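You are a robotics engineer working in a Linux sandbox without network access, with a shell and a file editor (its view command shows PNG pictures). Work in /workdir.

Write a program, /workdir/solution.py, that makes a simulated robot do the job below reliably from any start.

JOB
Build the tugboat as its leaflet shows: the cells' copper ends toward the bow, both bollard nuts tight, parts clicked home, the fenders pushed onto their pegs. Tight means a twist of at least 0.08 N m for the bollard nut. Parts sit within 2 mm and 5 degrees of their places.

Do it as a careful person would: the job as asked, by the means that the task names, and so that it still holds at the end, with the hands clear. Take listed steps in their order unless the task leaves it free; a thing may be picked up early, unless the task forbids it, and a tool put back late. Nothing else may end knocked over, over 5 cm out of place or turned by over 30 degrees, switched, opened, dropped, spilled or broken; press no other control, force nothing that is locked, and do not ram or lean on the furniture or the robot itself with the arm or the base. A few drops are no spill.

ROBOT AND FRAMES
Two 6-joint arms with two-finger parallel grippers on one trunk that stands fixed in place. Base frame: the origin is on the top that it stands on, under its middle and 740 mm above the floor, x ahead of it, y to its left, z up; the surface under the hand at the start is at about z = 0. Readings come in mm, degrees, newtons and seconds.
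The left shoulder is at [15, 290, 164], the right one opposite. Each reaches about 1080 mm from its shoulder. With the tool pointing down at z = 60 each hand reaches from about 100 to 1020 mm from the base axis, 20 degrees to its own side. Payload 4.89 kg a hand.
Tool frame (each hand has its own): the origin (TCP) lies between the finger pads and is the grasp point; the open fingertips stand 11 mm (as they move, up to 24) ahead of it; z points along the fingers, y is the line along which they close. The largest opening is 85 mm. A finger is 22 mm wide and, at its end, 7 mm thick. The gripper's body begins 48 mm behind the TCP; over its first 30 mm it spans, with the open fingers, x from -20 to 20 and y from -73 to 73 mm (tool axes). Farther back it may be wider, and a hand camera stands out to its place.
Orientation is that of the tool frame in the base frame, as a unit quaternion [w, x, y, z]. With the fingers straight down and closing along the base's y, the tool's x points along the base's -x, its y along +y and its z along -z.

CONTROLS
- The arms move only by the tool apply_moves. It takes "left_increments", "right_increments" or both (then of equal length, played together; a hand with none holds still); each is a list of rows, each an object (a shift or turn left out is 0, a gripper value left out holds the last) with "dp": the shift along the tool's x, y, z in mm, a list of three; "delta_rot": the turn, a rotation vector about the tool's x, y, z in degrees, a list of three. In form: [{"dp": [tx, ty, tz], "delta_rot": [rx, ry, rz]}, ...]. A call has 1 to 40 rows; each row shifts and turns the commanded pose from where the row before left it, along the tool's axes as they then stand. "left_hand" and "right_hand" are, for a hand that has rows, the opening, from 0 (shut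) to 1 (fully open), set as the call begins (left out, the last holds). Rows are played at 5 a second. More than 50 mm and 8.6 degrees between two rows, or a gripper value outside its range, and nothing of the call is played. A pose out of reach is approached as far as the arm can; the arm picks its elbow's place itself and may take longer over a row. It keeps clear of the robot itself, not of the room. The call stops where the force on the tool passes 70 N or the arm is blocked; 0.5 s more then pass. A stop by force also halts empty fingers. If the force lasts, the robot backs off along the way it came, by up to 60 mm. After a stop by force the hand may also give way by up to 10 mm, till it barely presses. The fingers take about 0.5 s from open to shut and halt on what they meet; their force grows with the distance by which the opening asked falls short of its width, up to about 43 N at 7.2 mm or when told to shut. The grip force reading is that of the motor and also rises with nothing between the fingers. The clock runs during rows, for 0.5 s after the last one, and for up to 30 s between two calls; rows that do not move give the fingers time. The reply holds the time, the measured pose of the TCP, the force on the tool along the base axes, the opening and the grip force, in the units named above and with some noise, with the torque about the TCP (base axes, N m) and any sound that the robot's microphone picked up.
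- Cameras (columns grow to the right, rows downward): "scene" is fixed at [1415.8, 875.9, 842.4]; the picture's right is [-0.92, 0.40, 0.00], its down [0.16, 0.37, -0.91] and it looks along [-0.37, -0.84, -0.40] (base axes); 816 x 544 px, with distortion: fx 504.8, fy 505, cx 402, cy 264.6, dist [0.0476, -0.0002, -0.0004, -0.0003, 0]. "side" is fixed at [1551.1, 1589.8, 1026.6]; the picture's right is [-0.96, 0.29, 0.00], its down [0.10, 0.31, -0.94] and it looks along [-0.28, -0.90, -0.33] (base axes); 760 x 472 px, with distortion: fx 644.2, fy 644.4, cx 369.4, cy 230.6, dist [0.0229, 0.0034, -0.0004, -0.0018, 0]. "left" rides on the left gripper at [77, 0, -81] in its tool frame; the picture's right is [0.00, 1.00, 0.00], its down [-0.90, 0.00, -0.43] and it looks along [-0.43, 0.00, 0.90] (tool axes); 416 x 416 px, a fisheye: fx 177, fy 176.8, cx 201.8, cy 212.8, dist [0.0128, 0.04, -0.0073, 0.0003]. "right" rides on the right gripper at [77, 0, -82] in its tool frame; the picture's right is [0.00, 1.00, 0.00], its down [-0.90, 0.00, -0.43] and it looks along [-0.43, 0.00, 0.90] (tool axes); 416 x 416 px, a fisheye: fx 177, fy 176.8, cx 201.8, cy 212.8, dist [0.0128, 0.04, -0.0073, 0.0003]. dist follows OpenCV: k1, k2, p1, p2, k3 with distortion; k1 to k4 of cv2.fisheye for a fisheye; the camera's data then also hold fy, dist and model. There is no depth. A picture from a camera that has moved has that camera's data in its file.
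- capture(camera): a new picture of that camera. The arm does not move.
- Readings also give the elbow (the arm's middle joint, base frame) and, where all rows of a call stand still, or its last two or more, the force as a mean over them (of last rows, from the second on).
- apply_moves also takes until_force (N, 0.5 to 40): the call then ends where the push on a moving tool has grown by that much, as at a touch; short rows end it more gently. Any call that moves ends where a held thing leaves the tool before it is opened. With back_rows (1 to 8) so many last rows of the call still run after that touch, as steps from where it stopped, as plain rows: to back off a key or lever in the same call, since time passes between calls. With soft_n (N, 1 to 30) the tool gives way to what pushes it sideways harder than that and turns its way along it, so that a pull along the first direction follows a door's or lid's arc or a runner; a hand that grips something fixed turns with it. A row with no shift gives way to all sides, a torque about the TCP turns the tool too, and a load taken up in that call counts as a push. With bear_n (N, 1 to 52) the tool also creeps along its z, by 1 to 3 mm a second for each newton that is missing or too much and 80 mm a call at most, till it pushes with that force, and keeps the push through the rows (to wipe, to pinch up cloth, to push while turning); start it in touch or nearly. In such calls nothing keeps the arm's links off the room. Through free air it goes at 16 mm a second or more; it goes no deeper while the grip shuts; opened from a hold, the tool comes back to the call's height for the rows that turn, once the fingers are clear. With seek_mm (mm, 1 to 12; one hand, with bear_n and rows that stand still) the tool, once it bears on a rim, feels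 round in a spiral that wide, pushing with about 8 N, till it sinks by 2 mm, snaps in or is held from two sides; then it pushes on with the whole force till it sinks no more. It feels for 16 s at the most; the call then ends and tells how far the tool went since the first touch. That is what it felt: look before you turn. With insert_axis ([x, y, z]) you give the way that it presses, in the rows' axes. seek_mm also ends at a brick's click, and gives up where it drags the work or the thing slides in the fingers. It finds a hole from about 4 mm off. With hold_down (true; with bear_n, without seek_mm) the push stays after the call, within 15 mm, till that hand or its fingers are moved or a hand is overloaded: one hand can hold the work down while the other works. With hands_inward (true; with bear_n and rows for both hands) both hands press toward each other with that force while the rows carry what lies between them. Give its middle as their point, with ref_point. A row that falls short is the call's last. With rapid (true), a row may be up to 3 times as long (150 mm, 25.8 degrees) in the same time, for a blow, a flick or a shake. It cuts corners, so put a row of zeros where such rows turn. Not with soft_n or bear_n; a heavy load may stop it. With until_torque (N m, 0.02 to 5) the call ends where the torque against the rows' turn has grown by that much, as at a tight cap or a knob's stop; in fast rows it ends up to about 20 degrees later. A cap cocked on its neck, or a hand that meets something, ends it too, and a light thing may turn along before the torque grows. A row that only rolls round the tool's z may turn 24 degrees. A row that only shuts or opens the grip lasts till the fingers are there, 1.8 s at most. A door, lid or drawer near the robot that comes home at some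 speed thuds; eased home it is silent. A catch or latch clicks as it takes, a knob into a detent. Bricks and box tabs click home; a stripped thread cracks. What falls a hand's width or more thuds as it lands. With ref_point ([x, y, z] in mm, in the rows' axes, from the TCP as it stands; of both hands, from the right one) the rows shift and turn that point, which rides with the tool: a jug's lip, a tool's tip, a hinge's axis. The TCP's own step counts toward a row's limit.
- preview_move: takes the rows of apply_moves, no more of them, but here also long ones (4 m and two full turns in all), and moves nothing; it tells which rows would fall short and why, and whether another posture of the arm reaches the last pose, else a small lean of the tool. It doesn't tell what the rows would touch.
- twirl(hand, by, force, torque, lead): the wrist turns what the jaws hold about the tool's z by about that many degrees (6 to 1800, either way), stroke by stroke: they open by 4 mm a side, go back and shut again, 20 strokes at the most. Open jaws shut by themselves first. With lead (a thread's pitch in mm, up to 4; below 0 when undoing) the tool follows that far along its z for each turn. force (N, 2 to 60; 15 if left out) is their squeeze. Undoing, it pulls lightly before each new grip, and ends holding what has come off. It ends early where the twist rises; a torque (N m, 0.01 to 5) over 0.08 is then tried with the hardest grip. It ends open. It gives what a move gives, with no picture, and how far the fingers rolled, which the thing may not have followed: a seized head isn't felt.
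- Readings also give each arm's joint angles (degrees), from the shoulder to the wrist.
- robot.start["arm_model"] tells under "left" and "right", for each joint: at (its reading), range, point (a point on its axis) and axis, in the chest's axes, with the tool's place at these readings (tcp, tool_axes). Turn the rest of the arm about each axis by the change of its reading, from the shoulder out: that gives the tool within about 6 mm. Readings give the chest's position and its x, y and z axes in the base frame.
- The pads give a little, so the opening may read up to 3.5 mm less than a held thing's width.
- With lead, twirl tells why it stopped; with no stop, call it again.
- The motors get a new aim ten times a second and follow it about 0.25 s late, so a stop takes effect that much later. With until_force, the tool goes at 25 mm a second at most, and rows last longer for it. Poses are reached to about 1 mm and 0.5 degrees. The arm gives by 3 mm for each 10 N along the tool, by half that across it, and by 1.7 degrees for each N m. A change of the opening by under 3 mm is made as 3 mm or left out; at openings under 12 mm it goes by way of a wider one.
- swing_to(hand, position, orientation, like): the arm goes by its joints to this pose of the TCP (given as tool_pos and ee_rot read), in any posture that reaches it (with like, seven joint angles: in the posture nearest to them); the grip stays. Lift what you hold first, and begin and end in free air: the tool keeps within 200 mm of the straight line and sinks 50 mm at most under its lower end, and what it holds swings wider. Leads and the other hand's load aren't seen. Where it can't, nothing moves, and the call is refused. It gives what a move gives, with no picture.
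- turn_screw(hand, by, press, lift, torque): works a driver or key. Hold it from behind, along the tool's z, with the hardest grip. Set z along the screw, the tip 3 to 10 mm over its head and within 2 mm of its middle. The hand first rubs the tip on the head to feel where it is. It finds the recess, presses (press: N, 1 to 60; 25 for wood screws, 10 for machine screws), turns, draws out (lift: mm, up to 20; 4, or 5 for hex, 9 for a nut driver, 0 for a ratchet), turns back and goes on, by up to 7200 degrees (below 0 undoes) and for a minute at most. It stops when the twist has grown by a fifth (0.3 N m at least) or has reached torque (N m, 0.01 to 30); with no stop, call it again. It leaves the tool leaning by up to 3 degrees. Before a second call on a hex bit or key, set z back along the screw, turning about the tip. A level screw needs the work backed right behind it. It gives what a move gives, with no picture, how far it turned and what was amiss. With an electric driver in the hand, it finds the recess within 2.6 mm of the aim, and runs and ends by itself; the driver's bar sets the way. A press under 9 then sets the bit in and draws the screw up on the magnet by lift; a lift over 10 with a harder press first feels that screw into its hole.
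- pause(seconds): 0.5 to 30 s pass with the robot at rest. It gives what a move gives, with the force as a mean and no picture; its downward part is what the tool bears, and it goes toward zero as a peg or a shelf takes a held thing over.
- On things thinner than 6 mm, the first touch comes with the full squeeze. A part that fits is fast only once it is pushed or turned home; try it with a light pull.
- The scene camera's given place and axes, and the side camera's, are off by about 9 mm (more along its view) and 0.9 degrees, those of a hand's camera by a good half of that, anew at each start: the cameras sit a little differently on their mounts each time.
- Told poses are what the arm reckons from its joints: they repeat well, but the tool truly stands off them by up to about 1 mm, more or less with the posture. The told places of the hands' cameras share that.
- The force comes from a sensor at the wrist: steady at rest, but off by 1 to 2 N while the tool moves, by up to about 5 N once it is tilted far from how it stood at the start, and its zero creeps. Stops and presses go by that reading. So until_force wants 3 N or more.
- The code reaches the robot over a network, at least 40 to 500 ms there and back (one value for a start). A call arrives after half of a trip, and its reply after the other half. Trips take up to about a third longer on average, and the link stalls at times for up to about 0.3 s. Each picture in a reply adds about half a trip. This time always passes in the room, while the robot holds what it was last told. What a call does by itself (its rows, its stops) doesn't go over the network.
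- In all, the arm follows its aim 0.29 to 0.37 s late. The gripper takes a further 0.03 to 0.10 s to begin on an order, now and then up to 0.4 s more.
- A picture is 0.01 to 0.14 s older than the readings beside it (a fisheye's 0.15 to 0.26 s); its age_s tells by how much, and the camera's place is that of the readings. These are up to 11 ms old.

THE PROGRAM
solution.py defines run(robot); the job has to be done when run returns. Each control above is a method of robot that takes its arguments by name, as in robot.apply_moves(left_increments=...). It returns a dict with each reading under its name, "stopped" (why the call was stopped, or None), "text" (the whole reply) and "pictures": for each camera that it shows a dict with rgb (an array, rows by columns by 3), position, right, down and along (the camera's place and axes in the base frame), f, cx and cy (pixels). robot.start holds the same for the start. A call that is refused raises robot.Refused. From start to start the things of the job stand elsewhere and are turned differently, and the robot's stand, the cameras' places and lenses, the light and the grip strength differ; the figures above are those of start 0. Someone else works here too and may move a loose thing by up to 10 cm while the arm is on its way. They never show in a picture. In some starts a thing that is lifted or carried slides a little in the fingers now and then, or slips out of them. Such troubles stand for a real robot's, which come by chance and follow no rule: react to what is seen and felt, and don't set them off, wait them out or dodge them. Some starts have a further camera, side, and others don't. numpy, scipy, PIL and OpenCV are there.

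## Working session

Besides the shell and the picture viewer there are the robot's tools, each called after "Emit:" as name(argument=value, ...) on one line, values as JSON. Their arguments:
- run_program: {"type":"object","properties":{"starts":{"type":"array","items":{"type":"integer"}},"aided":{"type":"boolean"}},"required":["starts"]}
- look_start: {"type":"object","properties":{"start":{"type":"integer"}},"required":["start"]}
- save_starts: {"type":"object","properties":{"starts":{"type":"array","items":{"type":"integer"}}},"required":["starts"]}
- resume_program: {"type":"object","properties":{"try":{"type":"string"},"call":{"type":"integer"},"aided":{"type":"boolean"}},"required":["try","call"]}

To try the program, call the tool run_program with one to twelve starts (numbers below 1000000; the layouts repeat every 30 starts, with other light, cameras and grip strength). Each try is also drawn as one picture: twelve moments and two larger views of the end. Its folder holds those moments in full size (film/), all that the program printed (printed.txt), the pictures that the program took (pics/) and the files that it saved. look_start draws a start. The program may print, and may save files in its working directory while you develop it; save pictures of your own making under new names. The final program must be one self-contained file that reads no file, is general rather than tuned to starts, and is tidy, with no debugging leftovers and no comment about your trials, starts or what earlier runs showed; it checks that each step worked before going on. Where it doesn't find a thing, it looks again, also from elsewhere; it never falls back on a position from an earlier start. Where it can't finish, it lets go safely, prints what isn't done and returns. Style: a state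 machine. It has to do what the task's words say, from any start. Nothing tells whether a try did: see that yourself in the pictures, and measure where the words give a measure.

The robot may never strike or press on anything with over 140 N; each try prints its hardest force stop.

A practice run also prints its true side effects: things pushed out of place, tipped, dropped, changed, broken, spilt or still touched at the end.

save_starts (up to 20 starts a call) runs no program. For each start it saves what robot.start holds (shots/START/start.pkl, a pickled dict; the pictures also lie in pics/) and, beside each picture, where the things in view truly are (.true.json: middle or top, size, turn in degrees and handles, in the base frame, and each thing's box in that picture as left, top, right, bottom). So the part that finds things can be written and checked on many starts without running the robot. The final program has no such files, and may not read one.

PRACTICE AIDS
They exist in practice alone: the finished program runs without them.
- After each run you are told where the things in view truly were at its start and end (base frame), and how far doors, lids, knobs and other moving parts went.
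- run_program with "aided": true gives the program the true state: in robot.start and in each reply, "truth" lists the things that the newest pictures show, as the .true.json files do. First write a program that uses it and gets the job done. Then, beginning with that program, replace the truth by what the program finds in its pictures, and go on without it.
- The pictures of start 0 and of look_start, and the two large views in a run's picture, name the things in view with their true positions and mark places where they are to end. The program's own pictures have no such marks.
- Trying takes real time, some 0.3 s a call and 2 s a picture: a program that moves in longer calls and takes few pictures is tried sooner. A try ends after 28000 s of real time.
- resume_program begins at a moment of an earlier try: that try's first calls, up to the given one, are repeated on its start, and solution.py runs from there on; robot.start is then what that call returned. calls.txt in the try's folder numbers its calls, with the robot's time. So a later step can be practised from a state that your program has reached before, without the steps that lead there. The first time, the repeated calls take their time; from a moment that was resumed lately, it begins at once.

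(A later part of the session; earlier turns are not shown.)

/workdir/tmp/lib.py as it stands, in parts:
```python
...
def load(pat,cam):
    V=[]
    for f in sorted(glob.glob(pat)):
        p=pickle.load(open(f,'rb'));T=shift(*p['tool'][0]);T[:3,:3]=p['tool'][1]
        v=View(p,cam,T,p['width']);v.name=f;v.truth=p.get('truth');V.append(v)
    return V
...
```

```bash
cd /workdir && export OMP_NUM_THREADS=1 OPENBLAS_NUM_THREADS=1; cat runs/038_start94/calls.txt | head -20; head -30 runs/038_start94/trace.txt; python - <<'E'
import pickle,glob
for s in list(range(30))+[94]:
    d=pickle.load(open(f'shots/{s}/start.pkl','rb'))
    print(s,d['left_tool_pos'],d['left_ee_rot'],d['right_tool_pos'],d['right_ee_rot'])
E
cat tmp/lib.py
```

```text
1 1.1 s apply_moves
2 2.4 s apply_moves
3 3.7 s apply_moves
4 4.9 s apply_moves
5 6.2 s apply_moves
6 7.5 s apply_moves
7 8.7 s apply_moves
8 10.0 s apply_moves
9 11.3 s apply_moves
10 12.5 s apply_moves
11 13.7 s apply_moves
12 14.9 s apply_moves
13 16.2 s apply_moves
14 17.4 s apply_moves
15 18.7 s apply_moves
16 19.9 s apply_moves
17 21.2 s apply_moves
18 22.4 s apply_moves
19 23.7 s apply_moves
20 24.9 s apply_moves
  wake TROUBLE Trouble('no free way for the right hand') t2 v0
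  recover>wake v0 cpu0 
  wake TROUBLE Trouble('no free way for the right hand') t5 v0
  recover>wake v0 cpu0 
  wake TROUBLE Trouble('no free way for the right hand') t8 v0
  recover>wake v0 cpu0 
  wake TROUBLE Trouble('no free way for the right hand') t10 v0
  recover>wake v0 cpu0 
  wake TROUBLE Trouble('no free way for the right hand') t12 v0
  recover>wake v0 cpu0 
  wake TROUBLE Trouble('no free way for the right hand') t15 v0
  recover>wake v0 cpu0 
  wake TROUBLE Trouble('no free way for the right hand') t17 v0
  recover>wake v0 cpu0 
  wake TROUBLE Trouble('no free way for the right hand') t20 v0
  recover>wake v0 cpu0 
  wake TROUBLE Trouble('no free way for the right hand') t22 v0
  recover>wake v0 cpu0 
  wake TROUBLE Trouble('no free way for the right hand') t25 v0
  recover>wake v0 cpu0 
  wake TROUBLE Trouble('no free way for the right hand') t28 v0
  recover>wake v0 cpu0 
  wake TROUBLE Trouble('no free way for the right hand') t30 v0
  recover>wake v0 cpu0 
  wake TROUBLE Trouble('no free way for the right hand') t32 v0
  recover>wake v0 cpu0 
  wake TROUBLE Trouble('no free way for the right hand') t35 v0
  recover>wake v0 cpu0 
  wake TROUBLE Trouble('no free way for the right hand') t38 v0
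  recover>wake v0 cpu0 
0 [551.1, 109.3, 334.1] [0.001, -0.001, 1.0, -0.001] [455.8, -327.2, 275.5] [0.0, 0.0, 1.0, 0.0]
1 [552.0, 100.4, 314.3] [-0.001, -0.001, 1.0, 0.0] [445.0, -341.5, 275.9] [0.0, 0.0, 1.0, 0.0]
2 [558.1, 58.0, 351.0] [0.0, 0.0, 1.0, 0.0] [341.0, -330.2, 322.0] [0.0, 0.001, 1.0, 0.0]
3 [555.0, 83.0, 322.5] [0.0, 0.0, 1.0, 0.0] [519.4, -319.2, 358.3] [0.001, 0.001, 1.0, 0.0]
4 [560.8, 19.1, 308.3] [0.0, 0.0, 1.0, 0.0] [277.2, -272.0, 319.1] [0.0, 0.0, 1.0, 0.0]
5 [533.8, 172.5, 362.0] [0.0, 0.001, 1.0, 0.0] [503.0, -248.7, 288.8] [0.001, 0.0, 1.0, 0.0]
6 [467.3, 83.6, 354.7] [0.0, 0.0, 1.0, 0.0] [509.5, -326.5, 272.3] [0.0, -0.001, 1.0, 0.0]
7 [489.1, 275.5, 344.3] [0.0, 0.0, 1.0, 0.0] [524.5, -200.0, 342.8] [0.001, 0.0, 1.0, 0.0]
8 [388.2, 1.9, 355.1] [0.0, 0.0, 1.0, 0.0] [431.2, -358.6, 270.5] [0.0, 0.0, 1.0, 0.0]
9 [560.9, 23.4, 269.4] [0.0, 0.0, 1.0, 0.0] [398.7, -395.2, 300.6] [0.0, 0.0, 1.0, 0.001]
10 [536.2, 164.8, 270.1] [-0.001, 0.0, 1.0, 0.0] [489.2, -274.5, 323.9] [0.001, 0.0, 1.0, 0.001]
11 [560.0, 28.3, 355.1] [0.0, 0.001, 1.0, 0.0] [329.0, -342.1, 349.9] [-0.001, 0.001, 1.0, 0.0]
12 [554.0, 89.4, 317.0] [0.0, 0.0, 1.0, 0.0] [622.4, -512.6, 267.2] [0.0, 0.001, 1.0, 0.0]
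13 [512.6, 228.1, 346.2] [0.0, 0.001, 1.0, 0.0] [509.0, -235.9, 318.1] [0.001, 0.0, 1.0, 0.0]
14 [532.8, 175.3, 287.0] [0.0, 0.0, 1.0, 0.0] [558.0, -225.3, 312.6] [0.0, 0.0, 1.0, 0.0]
15 [643.3, 100.0, 276.5] [0.0, 0.0, 1.0, 0.0] [312.9, -229.3, 233.5] [0.0, -0.001, 1.0, 0.0]
16 [552.2, 103.3, 326.7] [0.0, -0.002, 1.0, 0.0] [512.0, -348.4, 316.8] [0.0, 0.0, 1.0, 0.0]
17 [535.3, 167.8, 331.9] [-0.001, 0.0, 1.0, 0.0] [648.0, -261.9, 302.3] [0.0, 0.0, 1.0, 0.0]
18 [474.2, 9.9, 264.1] [0.0, 0.0, 1.0, 0.0] [447.8, -338.7, 342.8] [0.001, -0.001, 1.0, 0.001]
19 [639.0, 102.4, 253.4] [0.0, 0.0, 1.0, 0.0] [541.7, -364.7, 296.6] [0.0, 0.0, 1.0, 0.0]
20 [551.3, 103.5, 311.4] [-0.001, 0.0, 1.0, -0.001] [583.3, -289.8, 282.6] [0.0, 0.0, 1.0, 0.0]
21 [554.5, 84.6, 301.9] [0.0, 0.0, 1.0, 0.0] [668.3, -430.0, 267.7] [0.0, 0.0, 1.0, 0.0]
22 [560.8, 25.5, 303.8] [0.0, 0.0, 1.0, 0.0] [400.9, -392.3, 346.5] [0.0, 0.0, 1.0, 0.0]
23 [541.7, 145.9, 314.5] [0.0, 0.0, 1.0, 0.0] [588.5, -312.2, 262.1] [0.0, 0.0, 1.0, 0.0]
24 [517.7, 216.3, 329.7] [0.0, 0.0, 1.0, 0.0] [539.3, -263.9, 312.5] [0.0, 0.0, 1.0, 0.0]
25 [557.9, 56.0, 317.1] [-0.001, 0.0, 1.0, 0.0] [441.2, -347.4, 333.0] [0.002, 0.001, 1.0, 0.001]
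26 [536.5, 164.1, 298.1] [0.0, 0.0, 1.0, 0.0] [583.8, -473.2, 304.1] [0.001, 0.0, 1.0, 0.0]
27 [555.8, 76.4, 305.3] [0.0, 0.0, 1.0, -0.001] [405.9, -246.5, 310.4] [0.0, 0.0, 1.0, 0.0]
28 [543.8, 137.9, 257.1] [0.0, 0.0, 1.0, 0.0] [386.3, -276.0, 351.9] [-0.001, 0.0, 1.0, 0.0]
29 [549.4, 112.7, 275.6] [0.0, 0.0, 1.0, 0.0] [490.5, -377.1, 318.5] [0.001, 0.0, 1.0, -0.001]
94 [555.0, 82.0, 352.8] [0.0, 0.0, 1.0, 0.0] [275.6, -273.9, 304.7] [0.0, 0.0, 1.0, 0.0]
import sys,pickle,glob,os,time
SRC=sorted(glob.glob('/workdir/src/*.py'))
exec(compile(''.join(open(f).read() for f in SRC),'solution','exec'))
from PIL import Image
np.set_printoptions(suppress=True,precision=2,linewidth=160)
def sheet(ims,cols,path):
    ims=list(ims)
    while len(ims)%cols: ims.append(np.zeros_like(ims[0]))
    Image.fromarray(np.vstack([np.hstack(ims[i:i+cols]) for i in range(0,len(ims),cols)])).save(path)
def load(pat,cam):
    V=[]
    for f in sorted(glob.glob(pat)):
        p=pickle.load(open(f,'rb'));T=shift(*p['tool'][0]);T[:3,:3]=p['tool'][1]
        v=View(p,cam,T,p['width']);v.name=f;v.truth=p.get('truth');V.append(v)
    return V
def crop(v,Tg,span,n,items=(),g=1.0,text=None):
    Tg=np.array(Tg,float);a=unit(Tg-v.eye);r=v.pose[:3,0]-a*(a@v.pose[:3,0])
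    r=unit(r);d=np.cross(a,r);s=span/n
    jj,ii=np.meshgrid(np.arange(n)-n/2,np.arange(n)-n/2)
    uv=v.pixels(Tg+jj[...,None]*r*s+ii[...,None]*d*s).astype(np.float32)
    im=cv2.remap(v.rgb,uv,None,cv2.INTER_CUBIC);im=(255*(im/255)**g).astype(np.uint8).copy()
    for sh,T in items:
        o=Outline(sh,T,v);W=o.points-v.eye
        W=W*((np.linalg.norm(Tg-v.eye))/(W@a))[:,None]+v.eye-Tg
        for (x,y),c in zip(np.column_stack([W@r,W@d])/s+n/2,o.contrast):
            if abs(x)<3000 and abs(y)<3000: cv2.circle(im,(int(x*8),int(y*8)),7,(255,0,255) if c else (0,255,255),-1,cv2.LINE_AA,3)
    if text: cv2.putText(im,text,(2,12),0,0.42,(255,255,0),1,cv2.LINE_AA)
    return im
def overlay(v,items,k=2):
    im=cv2.resize(v.rgb,None,fx=k,fy=k,interpolation=cv2.INTER_CUBIC)
    for sh,T in items:
        o=Outline(sh,T,v)
        for (x,y),c in zip((o.uv+.5)*k-.5,o.contrast): cv2.circle(im,(int(x*8),int(y*8)),5,(255,0,255) if c else (0,255,255),-1,cv2.LINE_AA,3)
    return im
def named(truth,n): return [t for t in truth if n in t['name']]
def run_views(d,pat='*'):
    fs=sorted(glob.glob(f'runs/{d}/v*.pkl'));cam={}
    for h in 'lr':
        g=[f for f in fs if os.path.basename(f)[5]==h]
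        if g: st=pickle.load(open(g[-1],'rb'))['state'];cam[h]=Camera(st['mount'],st['cast'])
    V=[]
    for f in sorted(glob.glob(f'runs/{d}/v{pat}.pkl')):
        v=load(f,cam[os.path.basename(f)[5]])[0];v.state=pickle.load(open(f,'rb'))['state'];v.name=os.path.basename(f)[:-4];V.append(v)
    return V
KN={k.name:k for k in [k for g in ALIKE for k in g]+[WORKMAT,BENCHTOP,LEAFLET]}
class R: start=pickle.load(open('/workdir/shots/0/start.pkl','rb'))
def reorder(st):
    if 'order' in st: SEATS.sort(key=lambda s:st['order'].index(s.name))
def builder(st):
    if isinstance(st,str): st=pickle.load(open(st,'rb'))
    reorder(st);p=Builder(R);p.todo=SEATS[st['done']:];p.boat=Thing(boat_with(SEATS[:st['done']]),st['boat']);p.fixtures={KN[k]:Thing(KN[k],x) for k,x in st['fix'].items()};p.loose=[Thing(KN[k],x) for k,x in st['loose']];p.fitted=st.get('fitted');return p
def which(p,h,T):
    po=h.posture(T)
    if po is None: return 'no posture'
    b=po[1];g=from_board(carry(inverse(p.fixtures[LEAFLET].pose),b[:,:3]))-b[:,3];k=g.argmin()
    return f'roll {po[0]:.0f} gap {g[k]:.0f} ball {k} {b[k].round()} armgap {p.arm_gap(h,T,0.1):.0f}'
```

```bash
cd /workdir && cut -c1-220 runs/038_start113/trace.txt | grep -v "^ *view" | head -230
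```

```text
  wake>find_hull v0 cpu0 
  find_hull>calibrate v0 cpu9 
  calibrate>survey v4 cpu12 leaflet [315.7   5. ] -5.2
  survey>choose v18 cpu165 
== 0 forward slug call 79 t117
  examine>pick v36 cpu3 slug [ 703.3 -228.     5.1] up [-1.0, 0.08, -0.01] dtrue [-1.3 -0.   4.9] tilt 90
    feel6 r at [ 688.1 -226.9   25.8] F[-0.1 -1.3  0.9] w32.5  
    grip 0 -> w19.5 at [ 687.8 -227.5   25.4] F[-0.5 -1.4  0.7]
  pick>route v39 cpu2 r tilt 44 yaw -3 load [ 3.1  0.  25.4] ry [  0. 135.   0.]
    feel3.5 r at [ 544.7 -214.3   35.1] F[-0.5 -1.  -0.9] w19.5  
  lay_down>examine v40 cpu1 
  examine>pick v40 cpu3 slug [ 545.4 -199.1   20. ] up [-0.0, 0.0, 1.0] dtrue [-0.4  0.1 -0. ] tilt 180
    feel6 r at [ 544.5 -198.4   43.4] F[-0.2  0.2  0.6] w31.9  
    grip 0 -> w19.5 at [ 545.1 -199.4   43.4] F[-1.1 -0.5  1. ]
  pick>route v43 cpu1 r tilt 0 yaw -64 load [ 0.4  0.  23.4] ry [180.   0.   0.]
  DROP slug boat frame [-1.1 15.1 71.5]
  recover>hunt v44 cpu0 
  hunt>examine v44 cpu29 slug [425.  -82.3  29.8] up [-0.94, 0.01, -0.35] dtrue [-1.   0.3  1.2] tilt 119
  examine>pick v48 cpu8 slug [423.6 -82.4  31.2] up [0.13, -0.85, 0.51] dtrue [ 0.4  0.4 -0.2] tilt 119
    feel6 l at [418.7 -73.9  49.3] F[-0.3 -0.3  0.7] w31.6  
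    grip 0 -> w24.8 at [417.8 -73.6  48.1] F[ 0.1 -0.9  0.5]
    grip 32 -> w31.9 at [417.8 -73.6  48. ] F[ 0.1 -0.4  0.4]
  pick TROUBLE Trouble('the fingers did not close well on the slug') t333 v51
  recover>choose v52 cpu0 
== 0 forward slug call 150 t335
  examine>pick v52 cpu3 slug [ 477.6 -401.9   10.1] up [-1.0, 0.0, -0.0] dtrue [-0.6 -0.1 -0.1] tilt 90
    feel6 r at [ 478.3 -420.3   28.4] F[-0.9 -0.7  0.2] w32.5  
    grip 0 -> w19.5 at [ 478.3 -420.3   28.4] F[-0.8 -0.8  0.3]
  pick>route v55 cpu1 r tilt 45 yaw 92 load [-0.   0.  25.8] ry [  0. 135.   0.]
    go r at [ 490.4 -335.6   98.4] F[-0.2 -1.2 -0.6] w0.0 row 5 (right hand): the held thing left the tool; the commanded pose is now the measured one 
  lay_down TROUBLE Slipped('the slug slipped out of the fingers') t371 v56
  recover>hunt v56 cpu0 
  hunt>examine v56 cpu21 slug [ 540.9 -434.8    9.7] up [-0.98, -0.22, -0.01] dtrue [0.1 0.8 0.3] tilt 90
  examine>pick v60 cpu3 slug [ 541.5 -434.5   10.1] up [-1.0, -0.0, -0.0] dtrue [-0.5  0.5 -0.1] tilt 90
    feel6 r at [ 541.  -452.3   28.9] F[-0.6 -0.9 -0.5] w32.5  
    grip 0 -> w19.5 at [ 540.2 -453.3   28. ] F[-0.5 -1.1  0.5]
  pick>route v63 cpu1 r tilt 45 yaw 87 load [-0.4  0.  25.9] ry [  0. 136.   0.]
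    feel3.5 r at [410.4 120.9  40.6] F[ 0.  -0.7  2.6] w19.5 row 5 (right hand): TOUCH 
  lay_down>examine v64 cpu1 
  examine>pick v64 cpu4 slug [419.9 103.5  20. ] up [-0.0, 0.0, 1.0] dtrue [0.1 1.5 0. ] tilt 180
    feel6 l at [420.2 103.5  44. ] F[-0.6 -0.6  0.8] w31.9  
    grip 0 -> w19.5 at [420.1 103.7  43.1] F[-0.2 -0.3  1.1]
  pick>route v67 cpu1 l tilt 0 yaw 48 load [-0.   0.  23.1] ry [  0. 180.   0.]
  align>insert v68 cpu3 l tilt 0 yaw 65 load [-0.   0.  23.1] slip 0.07/0.59 [-0.6 -0.   0.5] [-0.  -1.2 -0. ] boat [459.8 -60.2] 90.3 dtrue [-0.2  0.2 -0.1]
    feel4.0 l err [-0.3  0.8 -0. ] F[0.  0.1 1.5] w19.5 row 4 (left hand): TOUCH 
    bear5 l err [-0.4  0.7 -0. ] F[-0.4  0.2  3.5] w19.5  
    bear50.0 l err [-1.  -0.7 -1.3] F[-8.7  5.2 47.1] w19.5  
    ease l err [-1.1 -0.9 -1.1] F[-1.  -1.7 19. ] w19.5  
    ease l err [-0.9 -0.8 -1. ] F[ 1.8 -3.2  7.1] w19.5  
    ease l err [-0.5 -0.2 -1. ] F[ 1.1 -1.6  3.1] w19.5  
  insert>check v70 cpu0 
  check>judge v70 cpu2 off [-0.  -0.  -0.9] 0.52 free [ 0.2 -0.7 -1.2] ang 5 0.51 boat [460.7 -60.9] 90.0 true [0.9 0.7 0.1]
    feel4.0 l at [461.1   5.3  60.6] F[-0.4 -0.5  1.6] w0.0 row 6 (left hand): TOUCH 
    bear50.0 l at [462.1   4.8  60.3] F[-9.3  5.  48.2] w0.0  
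  press>check v72 cpu0 
  check>judge v72 cpu2 off [ 0.  -0.  -0.9] 0.50 free [ 0.2  0.4 -0.8] ang 1 0.54 boat [461.7 -61.5] 89.7 true [0.5 1.1 0.1]
== 1 aft slug call 249 t536
  examine>hunt v74 cpu7 slug [432.1 -83.9  30.6] up [-0.58, -0.81, -0.09] dtrue [-5.1 -0.1 -1.6] tilt 107
  hunt>examine v77 cpu31 slug [428.5 -84.1  29.6] up [-0.8, -0.57, -0.19] dtrue [-1.5  0.1 -0.6] tilt 107
  examine>pick v81 cpu9 slug [427.2 -84.8  29. ] up [-0.81, -0.55, -0.22] dtrue [-0.2  0.8  0. ] tilt 107
  pick>examine v84 cpu228 
  examine>pick v85 cpu10 slug [433.1 -79.8  33. ] up [-0.76, -0.65, -0.09] dtrue [-6.1 -4.2 -4. ] tilt 107
  pick>examine v88 cpu247 
  examine>pick v89 cpu11 slug [432.9 -86.3  32.9] up [-0.8, -0.6, 0.08] dtrue [-5.9  2.3 -3.9] tilt 107
    feel6 l at [447.3 -78.2  53.8] F[0.5 0.5 3.7] w25.7  
    grip 0 -> w0.0 at [447.7 -78.4  52.3] F[-0.4 -1.6  0.6]
    grip 26 -> w26.0 at [447.8 -78.6  52.7] F[ 0.3 -3.4  2.5]
  pick TROUBLE Trouble('the fingers did not close well on the slug') t770 v92
  recover>choose v93 cpu0 
== 1 aft slug call 309 t772
  examine>hunt v93 cpu8 slug [427.6 -93.9  26.2] up [-1.0, -0.03, -0.02] dtrue [-0.6  0.9  0.8] tilt 90
  hunt>examine v96 cpu41 slug [460.2  -5.9  25.9] up [0.04, -0.2, 0.98] dtrue [-0.2  2.9  0.1] tilt 180
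  examine>pick v100 cpu8 slug [460.2  -5.6  26.1] up [0.04, 0.16, -0.99] dtrue [-0.2  2.6 -0.1] tilt 180
  pick>examine v102 cpu101 
  examine>hunt v103 cpu5 stack ring [458.7  -5.8  27.8] up [-0.89, -0.45, 0.07]
  hunt>examine v105 cpu42 slug [431.8 -93.9  34.4] up [-0.99, -0.09, 0.11] dtrue [-4.8  0.9 -7.4] tilt 90
  examine>hunt v109 cpu8 slug [432.4 -94.3  36.4] up [-0.83, -0.56, -0.06] dtrue [-5.4  1.3 -9.4] tilt 90
  hunt>examine v112 cpu36 slug [ 462.4 -130.8   25. ] up [-0.96, -0.3, -0.01] dtrue [-35.4  37.8   2. ] tilt 90
  examine>hunt v116 cpu7 stack ring [ 457.3 -108.9   23.2] up [-0.98, -0.18, 0.1]
  hunt>examine v119 cpu39 slug [427.8 -93.4  24.3] up [-0.64, -0.77, -0.04] dtrue [-0.8  0.4  2.7] tilt 90
  examine>hunt v123 cpu7 slug [426.7 -93.4  26.8] up [-0.61, -0.79, 0.0] dtrue [0.3 0.4 0.2] tilt 90
  hunt>examine v126 cpu37 slug [424.3 -97.3  25.4] up [-0.76, -0.62, -0.18] dtrue [2.7 4.3 1.6] tilt 90
  examine>pick v130 cpu11 slug [426.4 -93.5  26.2] up [-1.0, -0.05, 0.01] dtrue [0.6 0.5 0.8] tilt 90
    feel6 r at [421.  -78.9  44.1] F[-0.4 -1.6  2. ] w31.6  
    grip 0 -> w23.9 at [421.3 -78.3  44.8] F[ 0.  -0.9  0. ]
    grip 32 -> w31.9 at [421.4 -78.2  44.8] F[ 0.4 -1.4  1.5]
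  pick TROUBLE Trouble('the fingers did not close well on the slug') t1151 v133
  recover>choose v134 cpu0 
== 1 aft slug call 407 t1154
  examine>pick v134 cpu10 slug [429.2 -94.   26.3] up [-0.98, -0.19, -0.0] dtrue [-0.2  1.   0.7] tilt 90
  pick>clear_part v137 cpu193 
    feel3 r at [456.8 -76.9  54. ] F[ 0.4 -0.9  0.8] w0.0  
  clear_part>examine v137 cpu0 
  examine>hunt v137 cpu7 slug [423.  -97.3  25.5] up [-1.0, -0.09, -0.01] dtrue [0.  1.3 1.5] tilt 90
  hunt>examine v140 cpu27 slug [454.7  -6.4  24.3] up [-0.09, 0.03, 1.0] dtrue [1.3 0.4 1.7] tilt 180
  examine>hunt v144 cpu7 slug [456.   -6.6  24.8] up [0.01, -0.0, 1.0] dtrue [0.  0.6 1.2] tilt 180
  hunt>examine v147 cpu41 slug [456.9  -6.3  24.1] up [0.05, 0.04, 1.0] dtrue [-0.9  0.3  1.9] tilt 180
  examine>pick v151 cpu6 slug [456.5  -7.1  24.5] up [0.09, -0.08, 0.99] dtrue [-0.5  1.1  1.5] tilt 180
    feel6 r at [452.5 -11.2  47.5] F[-0.7 -1.1  0.6] w32.5  
    grip 0 -> w20.1 at [452.6 -11.1  50.1] F[-1.8 -0.5  4.7]
    is_fast False stays 0.78 comes 0.54
  pick>route v153 cpu94 r tilt 7 yaw 70 load [-6.8  0.  25.3] ry [180.   0.  -0.]
  DROP slug boat frame [-18.   16.5  74.2]
  recover>hunt v155 cpu0 
  hunt>examine v155 cpu31 slug [433.7 -97.6  37.1] up [-0.65, -0.75, -0.15] dtrue [ 9.3 -3.4 -4.1] tilt 106
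  examine>pick v159 cpu9 slug [ 436.8 -100.3   36.4] up [-0.99, -0.12, 0.02] dtrue [ 6.2 -0.7 -3.4] tilt 106
  pick>examine v162 cpu27 
  examine>pick v163 cpu9 slug [437.1 -99.   38.6] up [-0.45, -0.89, -0.01] dtrue [ 5.9 -2.  -5.6] tilt 106
    feel6 r at [ 457.4 -102.4   55.9] F[ 0.1 -1.8  1.7] w32.5 row 7 (right hand): TOUCH 
    grip 0 -> w22.3 at [ 458.6 -103.4   56. ] F[-2.6 -4.4 22.4]
    is_fast False stays 0.82 comes 0.57
  pick>route v166 cpu5 r tilt 44 yaw -11 load [ 3.7  0.  28. ] ry [166.   0. -69.]
    feel3.5 r at [ 533.8 -210.6   41.1] F[-0.8 -1.5 -0.8] w22.3  
  lay_down>examine v168 cpu1 
  examine>pick v168 cpu3 slug [ 535.  -196.6   19.1] up [-1.0, 0.0, -0.0] dtrue [-1.   0.6 -0.1] tilt 90
    feel6 r at [ 550.4 -196.2   38.9] F[ 0.2 -2.2  0.9] w31.9  
    grip 0 -> w20.1 at [ 550.4 -196.2   38.9] F[ 0.9 -2.4  0.8]
  pick>route v171 cpu1 r tilt 38 yaw -0 load [ 0.3  0.  25.2] ry [161.   0. -80.]
    feel3.5 r at [ 550.6 -203.8   36. ] F[-0.2 -2.3  1.3] w19.5 row 6 (right hand): TOUCH 
  lay_down>examine v172 cpu1 
  examine>pick v172 cpu4 slug [ 533.9 -193.5   20. ] up [-0.0, 0.0, 1.0] dtrue [-0.9 -0.5  0. ] tilt 180
    feel6 r at [ 534.2 -193.7   42.2] F[-0.7 -0.9  0.3] w32.5  
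    grip 0 -> w19.5 at [ 534.3 -193.9   43.2] F[-0.9 -1.   0.7]
  pick>route v175 cpu1 r tilt 0 yaw 126 load [-0.2  0.  23.2] ry [180.   0.   0.]
  align>insert v176 cpu3 r tilt 0 yaw 95 load [-0.2  0.  23.2] slip 0.12/0.33 [ 0.5  0.  -0.7] [-0.  5. -0.] boat [458.8 -71.7] 90.5 dtrue [-0.8  0.  -0.4]
    feel4.0 r err [-0.3  0.4  7.3] F[-0.2 -1.1  0.9] w19.5 row 3 (right hand): TOUCH 
    bear5 r err [-0.3  0.2  7.2] F[-1.6 -2.6  5.7] w19.5  
    ease r err [-0.4  0.2  6.9] F[-0.1 -1.  -0.1] w19.5  
    bear8seek r err [-0.4 -0.2  0. ] F[5.6 1.4 7.8] w19.5  {'the right tool went since the first touch': [0.2, -0.4, 0.0]}
    ease r err [-1.3  1.7  0.1] F[2.3 1.1 1.8] w19.5  
    bear50.0 r err [-0.7  0.9 -1.5] F[-7.1 -4.6 48.4] w19.5  
    ease r err [-0.7  0.7 -1.4] F[-0.6  0.  18.9] w19.5  
    ease r err [-0.8  0.8 -1.3] F[2.9 1.8 4. ] w19.5  
  insert>check v178 cpu0 
  check>judge v178 cpu2 off [-0.1  0.  -1.4] 0.64 free [-0.8  0.4 -1. ] ang 1 0.63 boat [457.5 -71.8] 88.8 true [-0.1  0.1  0.1]
    feel4.0 r at [458.  -37.8  60.6] F[-0.1 -1.   1.7] w0.0 row 5 (right hand): TOUCH 
    bear50.0 r at [459.  -37.2  60.3] F[-10.1  -7.2  47.9] w0.0  
  press>check v180 cpu0 
  check>judge v180 cpu2 off [-0.1  0.  -1.3] 0.61 free [-0.6  0.  -1.3] ang 0 0.66 boat [458.4 -71.2] 88.7 true [0.2 0.2 0.1]
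== 2 port cell call 585 t1675
  examine>pick v182 cpu3 cell [ 605.5 -229.6   16.1] up [-1.0, -0.0, -0.0] dtrue [-0.5  0.6 -0.1] tilt 70
    feel6 r at [ 605.5 -229.8   32.5] F[ 0.5 -0.7  0.2] w62.3  
    grip 0 -> w49.9 at [ 605.6 -229.8   32.7] F[-0.2 -0.3 -0.1]
  pick>route v185 cpu8 r tilt 0 yaw 64 load [ 0.5  0.  16.6] ry [ 69. -69.  69.]
    feel3.5 r at [ 539.6 -194.3   32.8] F[-0.8 -1.2  2.2] w49.9  
  lay_down>examine v186 cpu1 
  examine>pick v186 cpu4 cell [ 547.6 -198.7   16.1] up [-1.0, -0.0, 0.0] dtrue [-0.6 -0.3 -0.1] tilt 138
    feel6 r at [ 547.7 -198.8   36. ] F[ 0.4 -1.6  0.1] w26.4  
    grip 0 -> w13.9 at [ 547.7 -198.8   35.9] F[-0.3 -1.7  0. ]
  pick>route v189 cpu1 r tilt 0 yaw 60 load [-0.1  0.  19.8] ry [ 0. 90.  0.]
  align>insert v190 cpu3 r tilt 0 yaw -91 load [-0.1  0.  19.8] slip 0.03/0.65 [-0.5 -0.   0.1] [-0.  1. -0.] boat [457.9 -71.2] 88.4 dtrue [-0.  -0.1 -0.1]
    feel4.0 r err [ 0.3 -0.5  8.5] F[ 0.5 -1.   0. ] w13.9 row 4 (right hand): TOUCH 
    bear30.0 r err [ 0.3 -1.5  5.7] F[-2.1 -5.6 28.3] w13.9  
    ease r err [ 0.4 -1.3  5.9] F[ 1.5 -2.7 10. ] w13.9  
    ease r err [ 0.3 -1.3  6. ] F[2.1 0.6 2.3] w13.9  
    bear50.0 r err [ 0.5 -1.9  5.5] F[-8.1 -5.2 49.1] w13.9  
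    ease r err [ 0.6 -1.7  5.8] F[ 2.9 -1.2 15.1] w13.9  
    ease r err [ 0.5 -1.4  6. ] F[ 4.8 -0.1  7.8] w13.9  
    ease r err [ 0.5 -0.3  5.9] F[1.6 0.4 2.9] w13.9  
  insert>check v192 cpu0 
  check>judge v192 cpu2 off [ 0.  -0.2  6.4] 0.74 free [ 0.2 -0.8  6.1] ang 1 0.80 boat [451.8 -71.8] 88.1 true [0.8 0.2 7.1]
    feel4.0 r at [436.5 -90.3  64.1] F[ 0.1 -1.5  1. ] w0.0 row 5 (right hand): TOUCH 
    bear50.0 r at [438.4 -89.5  57.7] F[-7.7 -7.4 49.7] w0.0  {'heard': 'snap'}
  press>check v194 cpu0 
  check>judge v194 cpu2 off [ 0.  -0.1 -0.2] 0.76 free [-0.  -0.3 -0.3] ang 2 0.77 boat [452.3 -71.3] 88.1 true [0.2 0.7 0.1]
== 3 starboard cell call 650 t1801
  examine>pick v196 cpu4 cell [ 582.9 -258.7   16.1] up [-1.0, -0.0, 0.0] dtrue [-0.9  0.7 -0.1] tilt 169
    feel6 r at [ 583.5 -258.8   36. ] F[-0.3 -0.9  0.4] w26.0  
    grip 0 -> w13.9 at [ 583.3 -258.6   36.3] F[ 0.  -1.3  0.2]
  pick>route v199 cpu0 r tilt 0 yaw 12 load [ 0.2  0.  20.2] ry [127.   0. 128.]
  align>insert v200 cpu3 r tilt 1 yaw -92 load [ 0.2  0.  20.2] slip 0.04/0.69 [ 0.1 -0.   1. ] [-0.  -2.5  0. ] boat [452.  -71.4] 88.0 dtrue [ 0.1 -0.  -0. ]
    feel4.0 r err [ 0.1 -0.2  5.3] F[-0.2 -2.  -1.8] w13.9 row 5 (right hand): TOUCH 
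    bear30.0 r err [ 0.5 -0.6 -0.6] F[-7.3 -5.6 28.6] w13.9  {'heard': 'snap'}
    ease r err [ 0.4 -0.6 -0.6] F[-1.  -1.3 10.5] w13.9  
    ease r err [ 0.4 -0.6 -0.6] F[1.4 0.  2.9] w13.9  
  insert>check v202 cpu0 
  check>judge v202 cpu2 off [ 0.  -0.1 -0.2] 0.83 free [ 0.  -0.2 -0.2] ang 0 0.85 boat [452.6 -70.9] 88.1 true [0.9 0.  0.1]
== 4 motor call 683 t1859
  examine>pick v204 cpu5 motor [ 530.6 -248.1   17. ] up [-0.0, -0.0, 1.0] dtrue [-0.6  0.1  0. ] tilt 0
    feel6 r at [ 533.8 -251.5   41. ] F[-0.1 -1.2  0. ] w32.5  
    grip 0 -> w20.1 at [ 533.8 -251.5   41. ] F[-0.2 -1.7  0.2]
  pick>route v207 cpu1 r tilt 0 yaw -44 load [ 4.4  0.  24. ] ry [  0. 180.   0.]
  DROP motor boat frame [-59.7  -9.4  66.4]
  recover>hunt v208 cpu0 
  hunt>examine v208 cpu80 motor [ 449.2 -137.4   30.7] up [0.42, -0.9, 0.1] dtrue [-0.2  0.4  3.3] tilt 82
  examine>pick v212 cpu12 motor [ 449.2 -137.5   33.3] up [0.45, -0.88, 0.15] dtrue [-0.2  0.5  0.7] tilt 82
    feel6 r at [ 455.  -138.9   54.8] F[ 0.1 -1.3  0.8] w22.0  
    grip 0 -> w15.5 at [ 455.  -138.8   56.1] F[ 0.4 -1.1  0.7]
    is_fast False stays 0.82 comes 0.58
  pick>route v215 cpu11 r tilt 10 yaw 127 load [-3.   0.  23.5] ry [  23.  115. -115.]
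    feel3.5 r at [ 530.9 -217.1   41.2] F[-0.4 -1.   1.6] w15.5  
  lay_down>examine v217 cpu2 
  examine>pick v217 cpu6 motor [ 534.6 -212.4   19. ] up [-0.0, -1.0, 0.0] dtrue [-0.6  0.4  0. ] tilt 90
    feel6 r at [ 546.  -219.    34.8] F[-0.3 -2.5  0.6] w48.4  
    grip 0 -> w36.0 at [ 546.1 -219.1   34.9] F[ 0.  -2.6  0.1]
  pick>route v220 cpu1 r tilt 52 yaw -30 load [-4.3  0.  20.5] ry [-29.  29. -86.]
    feel3.5 r at [ 533.7 -227.6   35.8] F[-0.7 -1.5 -0.3] w36.0  
  lay_down>examine v221 cpu1 
  examine>pick v221 cpu5 motor [ 533.6 -212.3   17. ] up [-0.0, 0.0, 1.0] dtrue [0.4 0.3 0. ] tilt 0
    feel6 r at [ 537.7 -212.8   41. ] F[-0.2 -1.7  0.4] w31.6  
    grip 0 -> w20.1 at [ 538.6 -212.6   40.9] F[-0.2 -1.2  0.5]
  pick>route v224 cpu1 r tilt 0 yaw 1 load [ 4.4  0.  23.9] ry [  -0. -180.   -0.]
  align>insert v225 cpu3 r tilt 0 yaw 88 load [ 4.4  0.  23.9] slip 0.04/0.41 [-0.3  0.   0.5] [-0.  -0.6  0. ] boat [453.4 -70.9] 88.0 dtrue [ 0.7 -0.   0.3]
    feel4.0 r err [ 0.  -0.3  5.5] F[-0.3 -1.7  1.6] w20.1 row 3 (right hand): TOUCH 
    bear30.0 r err [ 0.2 -0.2  4. ] F[-9.5 -5.  31.5] w20.1  
    ease r err [ 0.3 -0.4  4.1] F[-0.4  0.1  7.3] w20.1  
    ease r err [ 0.3 -0.4  4.1] F[0.4 0.4 4.7] w20.1  
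    bear30.0seek r err [-3.6  5.3  0.8] F[ 2.7 -7.9  9.2] w20.1  {'the right tool went since the first touch': [-5.8, -3.8, -3.4]}
    ease r err [-2.6  6.1  1. ] F[ 1.9 -4.3  2. ] w20.1  
    bear50.0 r err [-2.5  5.1 -2.5] F[-11.4 -10.7  49.2] w20.1  {'heard': 'snap'}
    ease r err [-2.4  4.9 -2.4] F[-0.7 -3.9 13.5] w20.1  
    ease r err [-2.3  5.  -2.3] F[ 1.6 -2.9  5.1] w20.1  
  insert>check v227 cpu0 
  check>judge v227 cpu2 off [-0.2 -0.1 -1.1] 0.61 free [-0.2 -0.4 -1.3] ang 2 0.61 boat [450.7 -74.4] 85.4 true [-0.8 -0.3  0.4]
  set_down>None v229 cpu0 
  put_leaflet_back>None v229 cpu0 leaflet [315.7   5. ] -5.2
  withdraw>None v229 cpu0 
```

Emit:
save_starts(starts=[304,334,364,394,315,345,375,302,311,341,312,321,317,319,308,338,318,348,326,327])

```text
shots/304: start.pkl, pics/000_scene.true.json, pics/000_right.true.json, pics/000_left.true.json, pics/000_side.true.json
shots/334: start.pkl, pics/000_scene.true.json, pics/000_right.true.json, pics/000_left.true.json, pics/000_side.true.json
shots/364: start.pkl, pics/000_scene.true.json, pics/000_right.true.json, pics/000_left.true.json, pics/000_side.true.json
shots/394: start.pkl, pics/000_scene.true.json, pics/000_right.true.json, pics/000_left.true.json, pics/000_side.true.json
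shots/315: start.pkl, pics/000_scene.true.json, pics/000_right.true.json, pics/000_left.true.json, pics/000_side.true.json
shots/345: start.pkl, pics/000_scene.true.json, pics/000_right.true.json, pics/000_left.true.json, pics/000_side.true.json
shots/375: start.pkl, pics/000_scene.true.json, pics/000_right.true.json, pics/000_left.true.json, pics/000_side.true.json
shots/302: start.pkl, pics/000_scene.true.json, pics/000_right.true.json, pics/000_left.true.json, pics/000_side.true.json
shots/311: start.pkl, pics/000_scene.true.json, pics/000_right.true.json, pics/000_left.true.json, pics/000_side.true.json
shots/341: start.pkl, pics/000_scene.true.json, pics/000_right.true.json, pics/000_left.true.json, pics/000_side.true.json
shots/312: start.pkl, pics/000_scene.true.json, pics/000_right.true.json, pics/000_left.true.json, pics/000_side.true.json
shots/321: start.pkl, pics/000_scene.true.json, pics/000_right.true.json, pics/000_left.true.json, pics/000_side.true.json
shots/317: start.pkl, pics/000_scene.true.json, pics/000_right.true.json, pics/000_left.true.json, pics/000_side.true.json
shots/319: start.pkl, pics/000_scene.true.json, pics/000_right.true.json, pics/000_left.true.json, pics/000_side.true.json
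shots/308: start.pkl, pics/000_scene.true.json, pics/000_right.true.json, pics/000_left.true.json, pics/000_side.true.json
shots/338: start.pkl, pics/000_scene.true.json, pics/000_right.true.json, pics/000_left.true.json, pics/000_side.true.json
shots/318: start.pkl, pics/000_scene.true.json, pics/000_right.true.json, pics/000_left.true.json, pics/000_side.true.json
shots/348: start.pkl, pics/000_scene.true.json, pics/000_right.true.json, pics/000_left.true.json, pics/000_side.true.json
shots/326: start.pkl, pics/000_scene.true.json, pics/000_right.true.json, pics/000_left.true.json, pics/000_side.true.json
shots/327: start.pkl, pics/000_scene.true.json, pics/000_right.true.json, pics/000_left.true.json, pics/000_side.true.json
```

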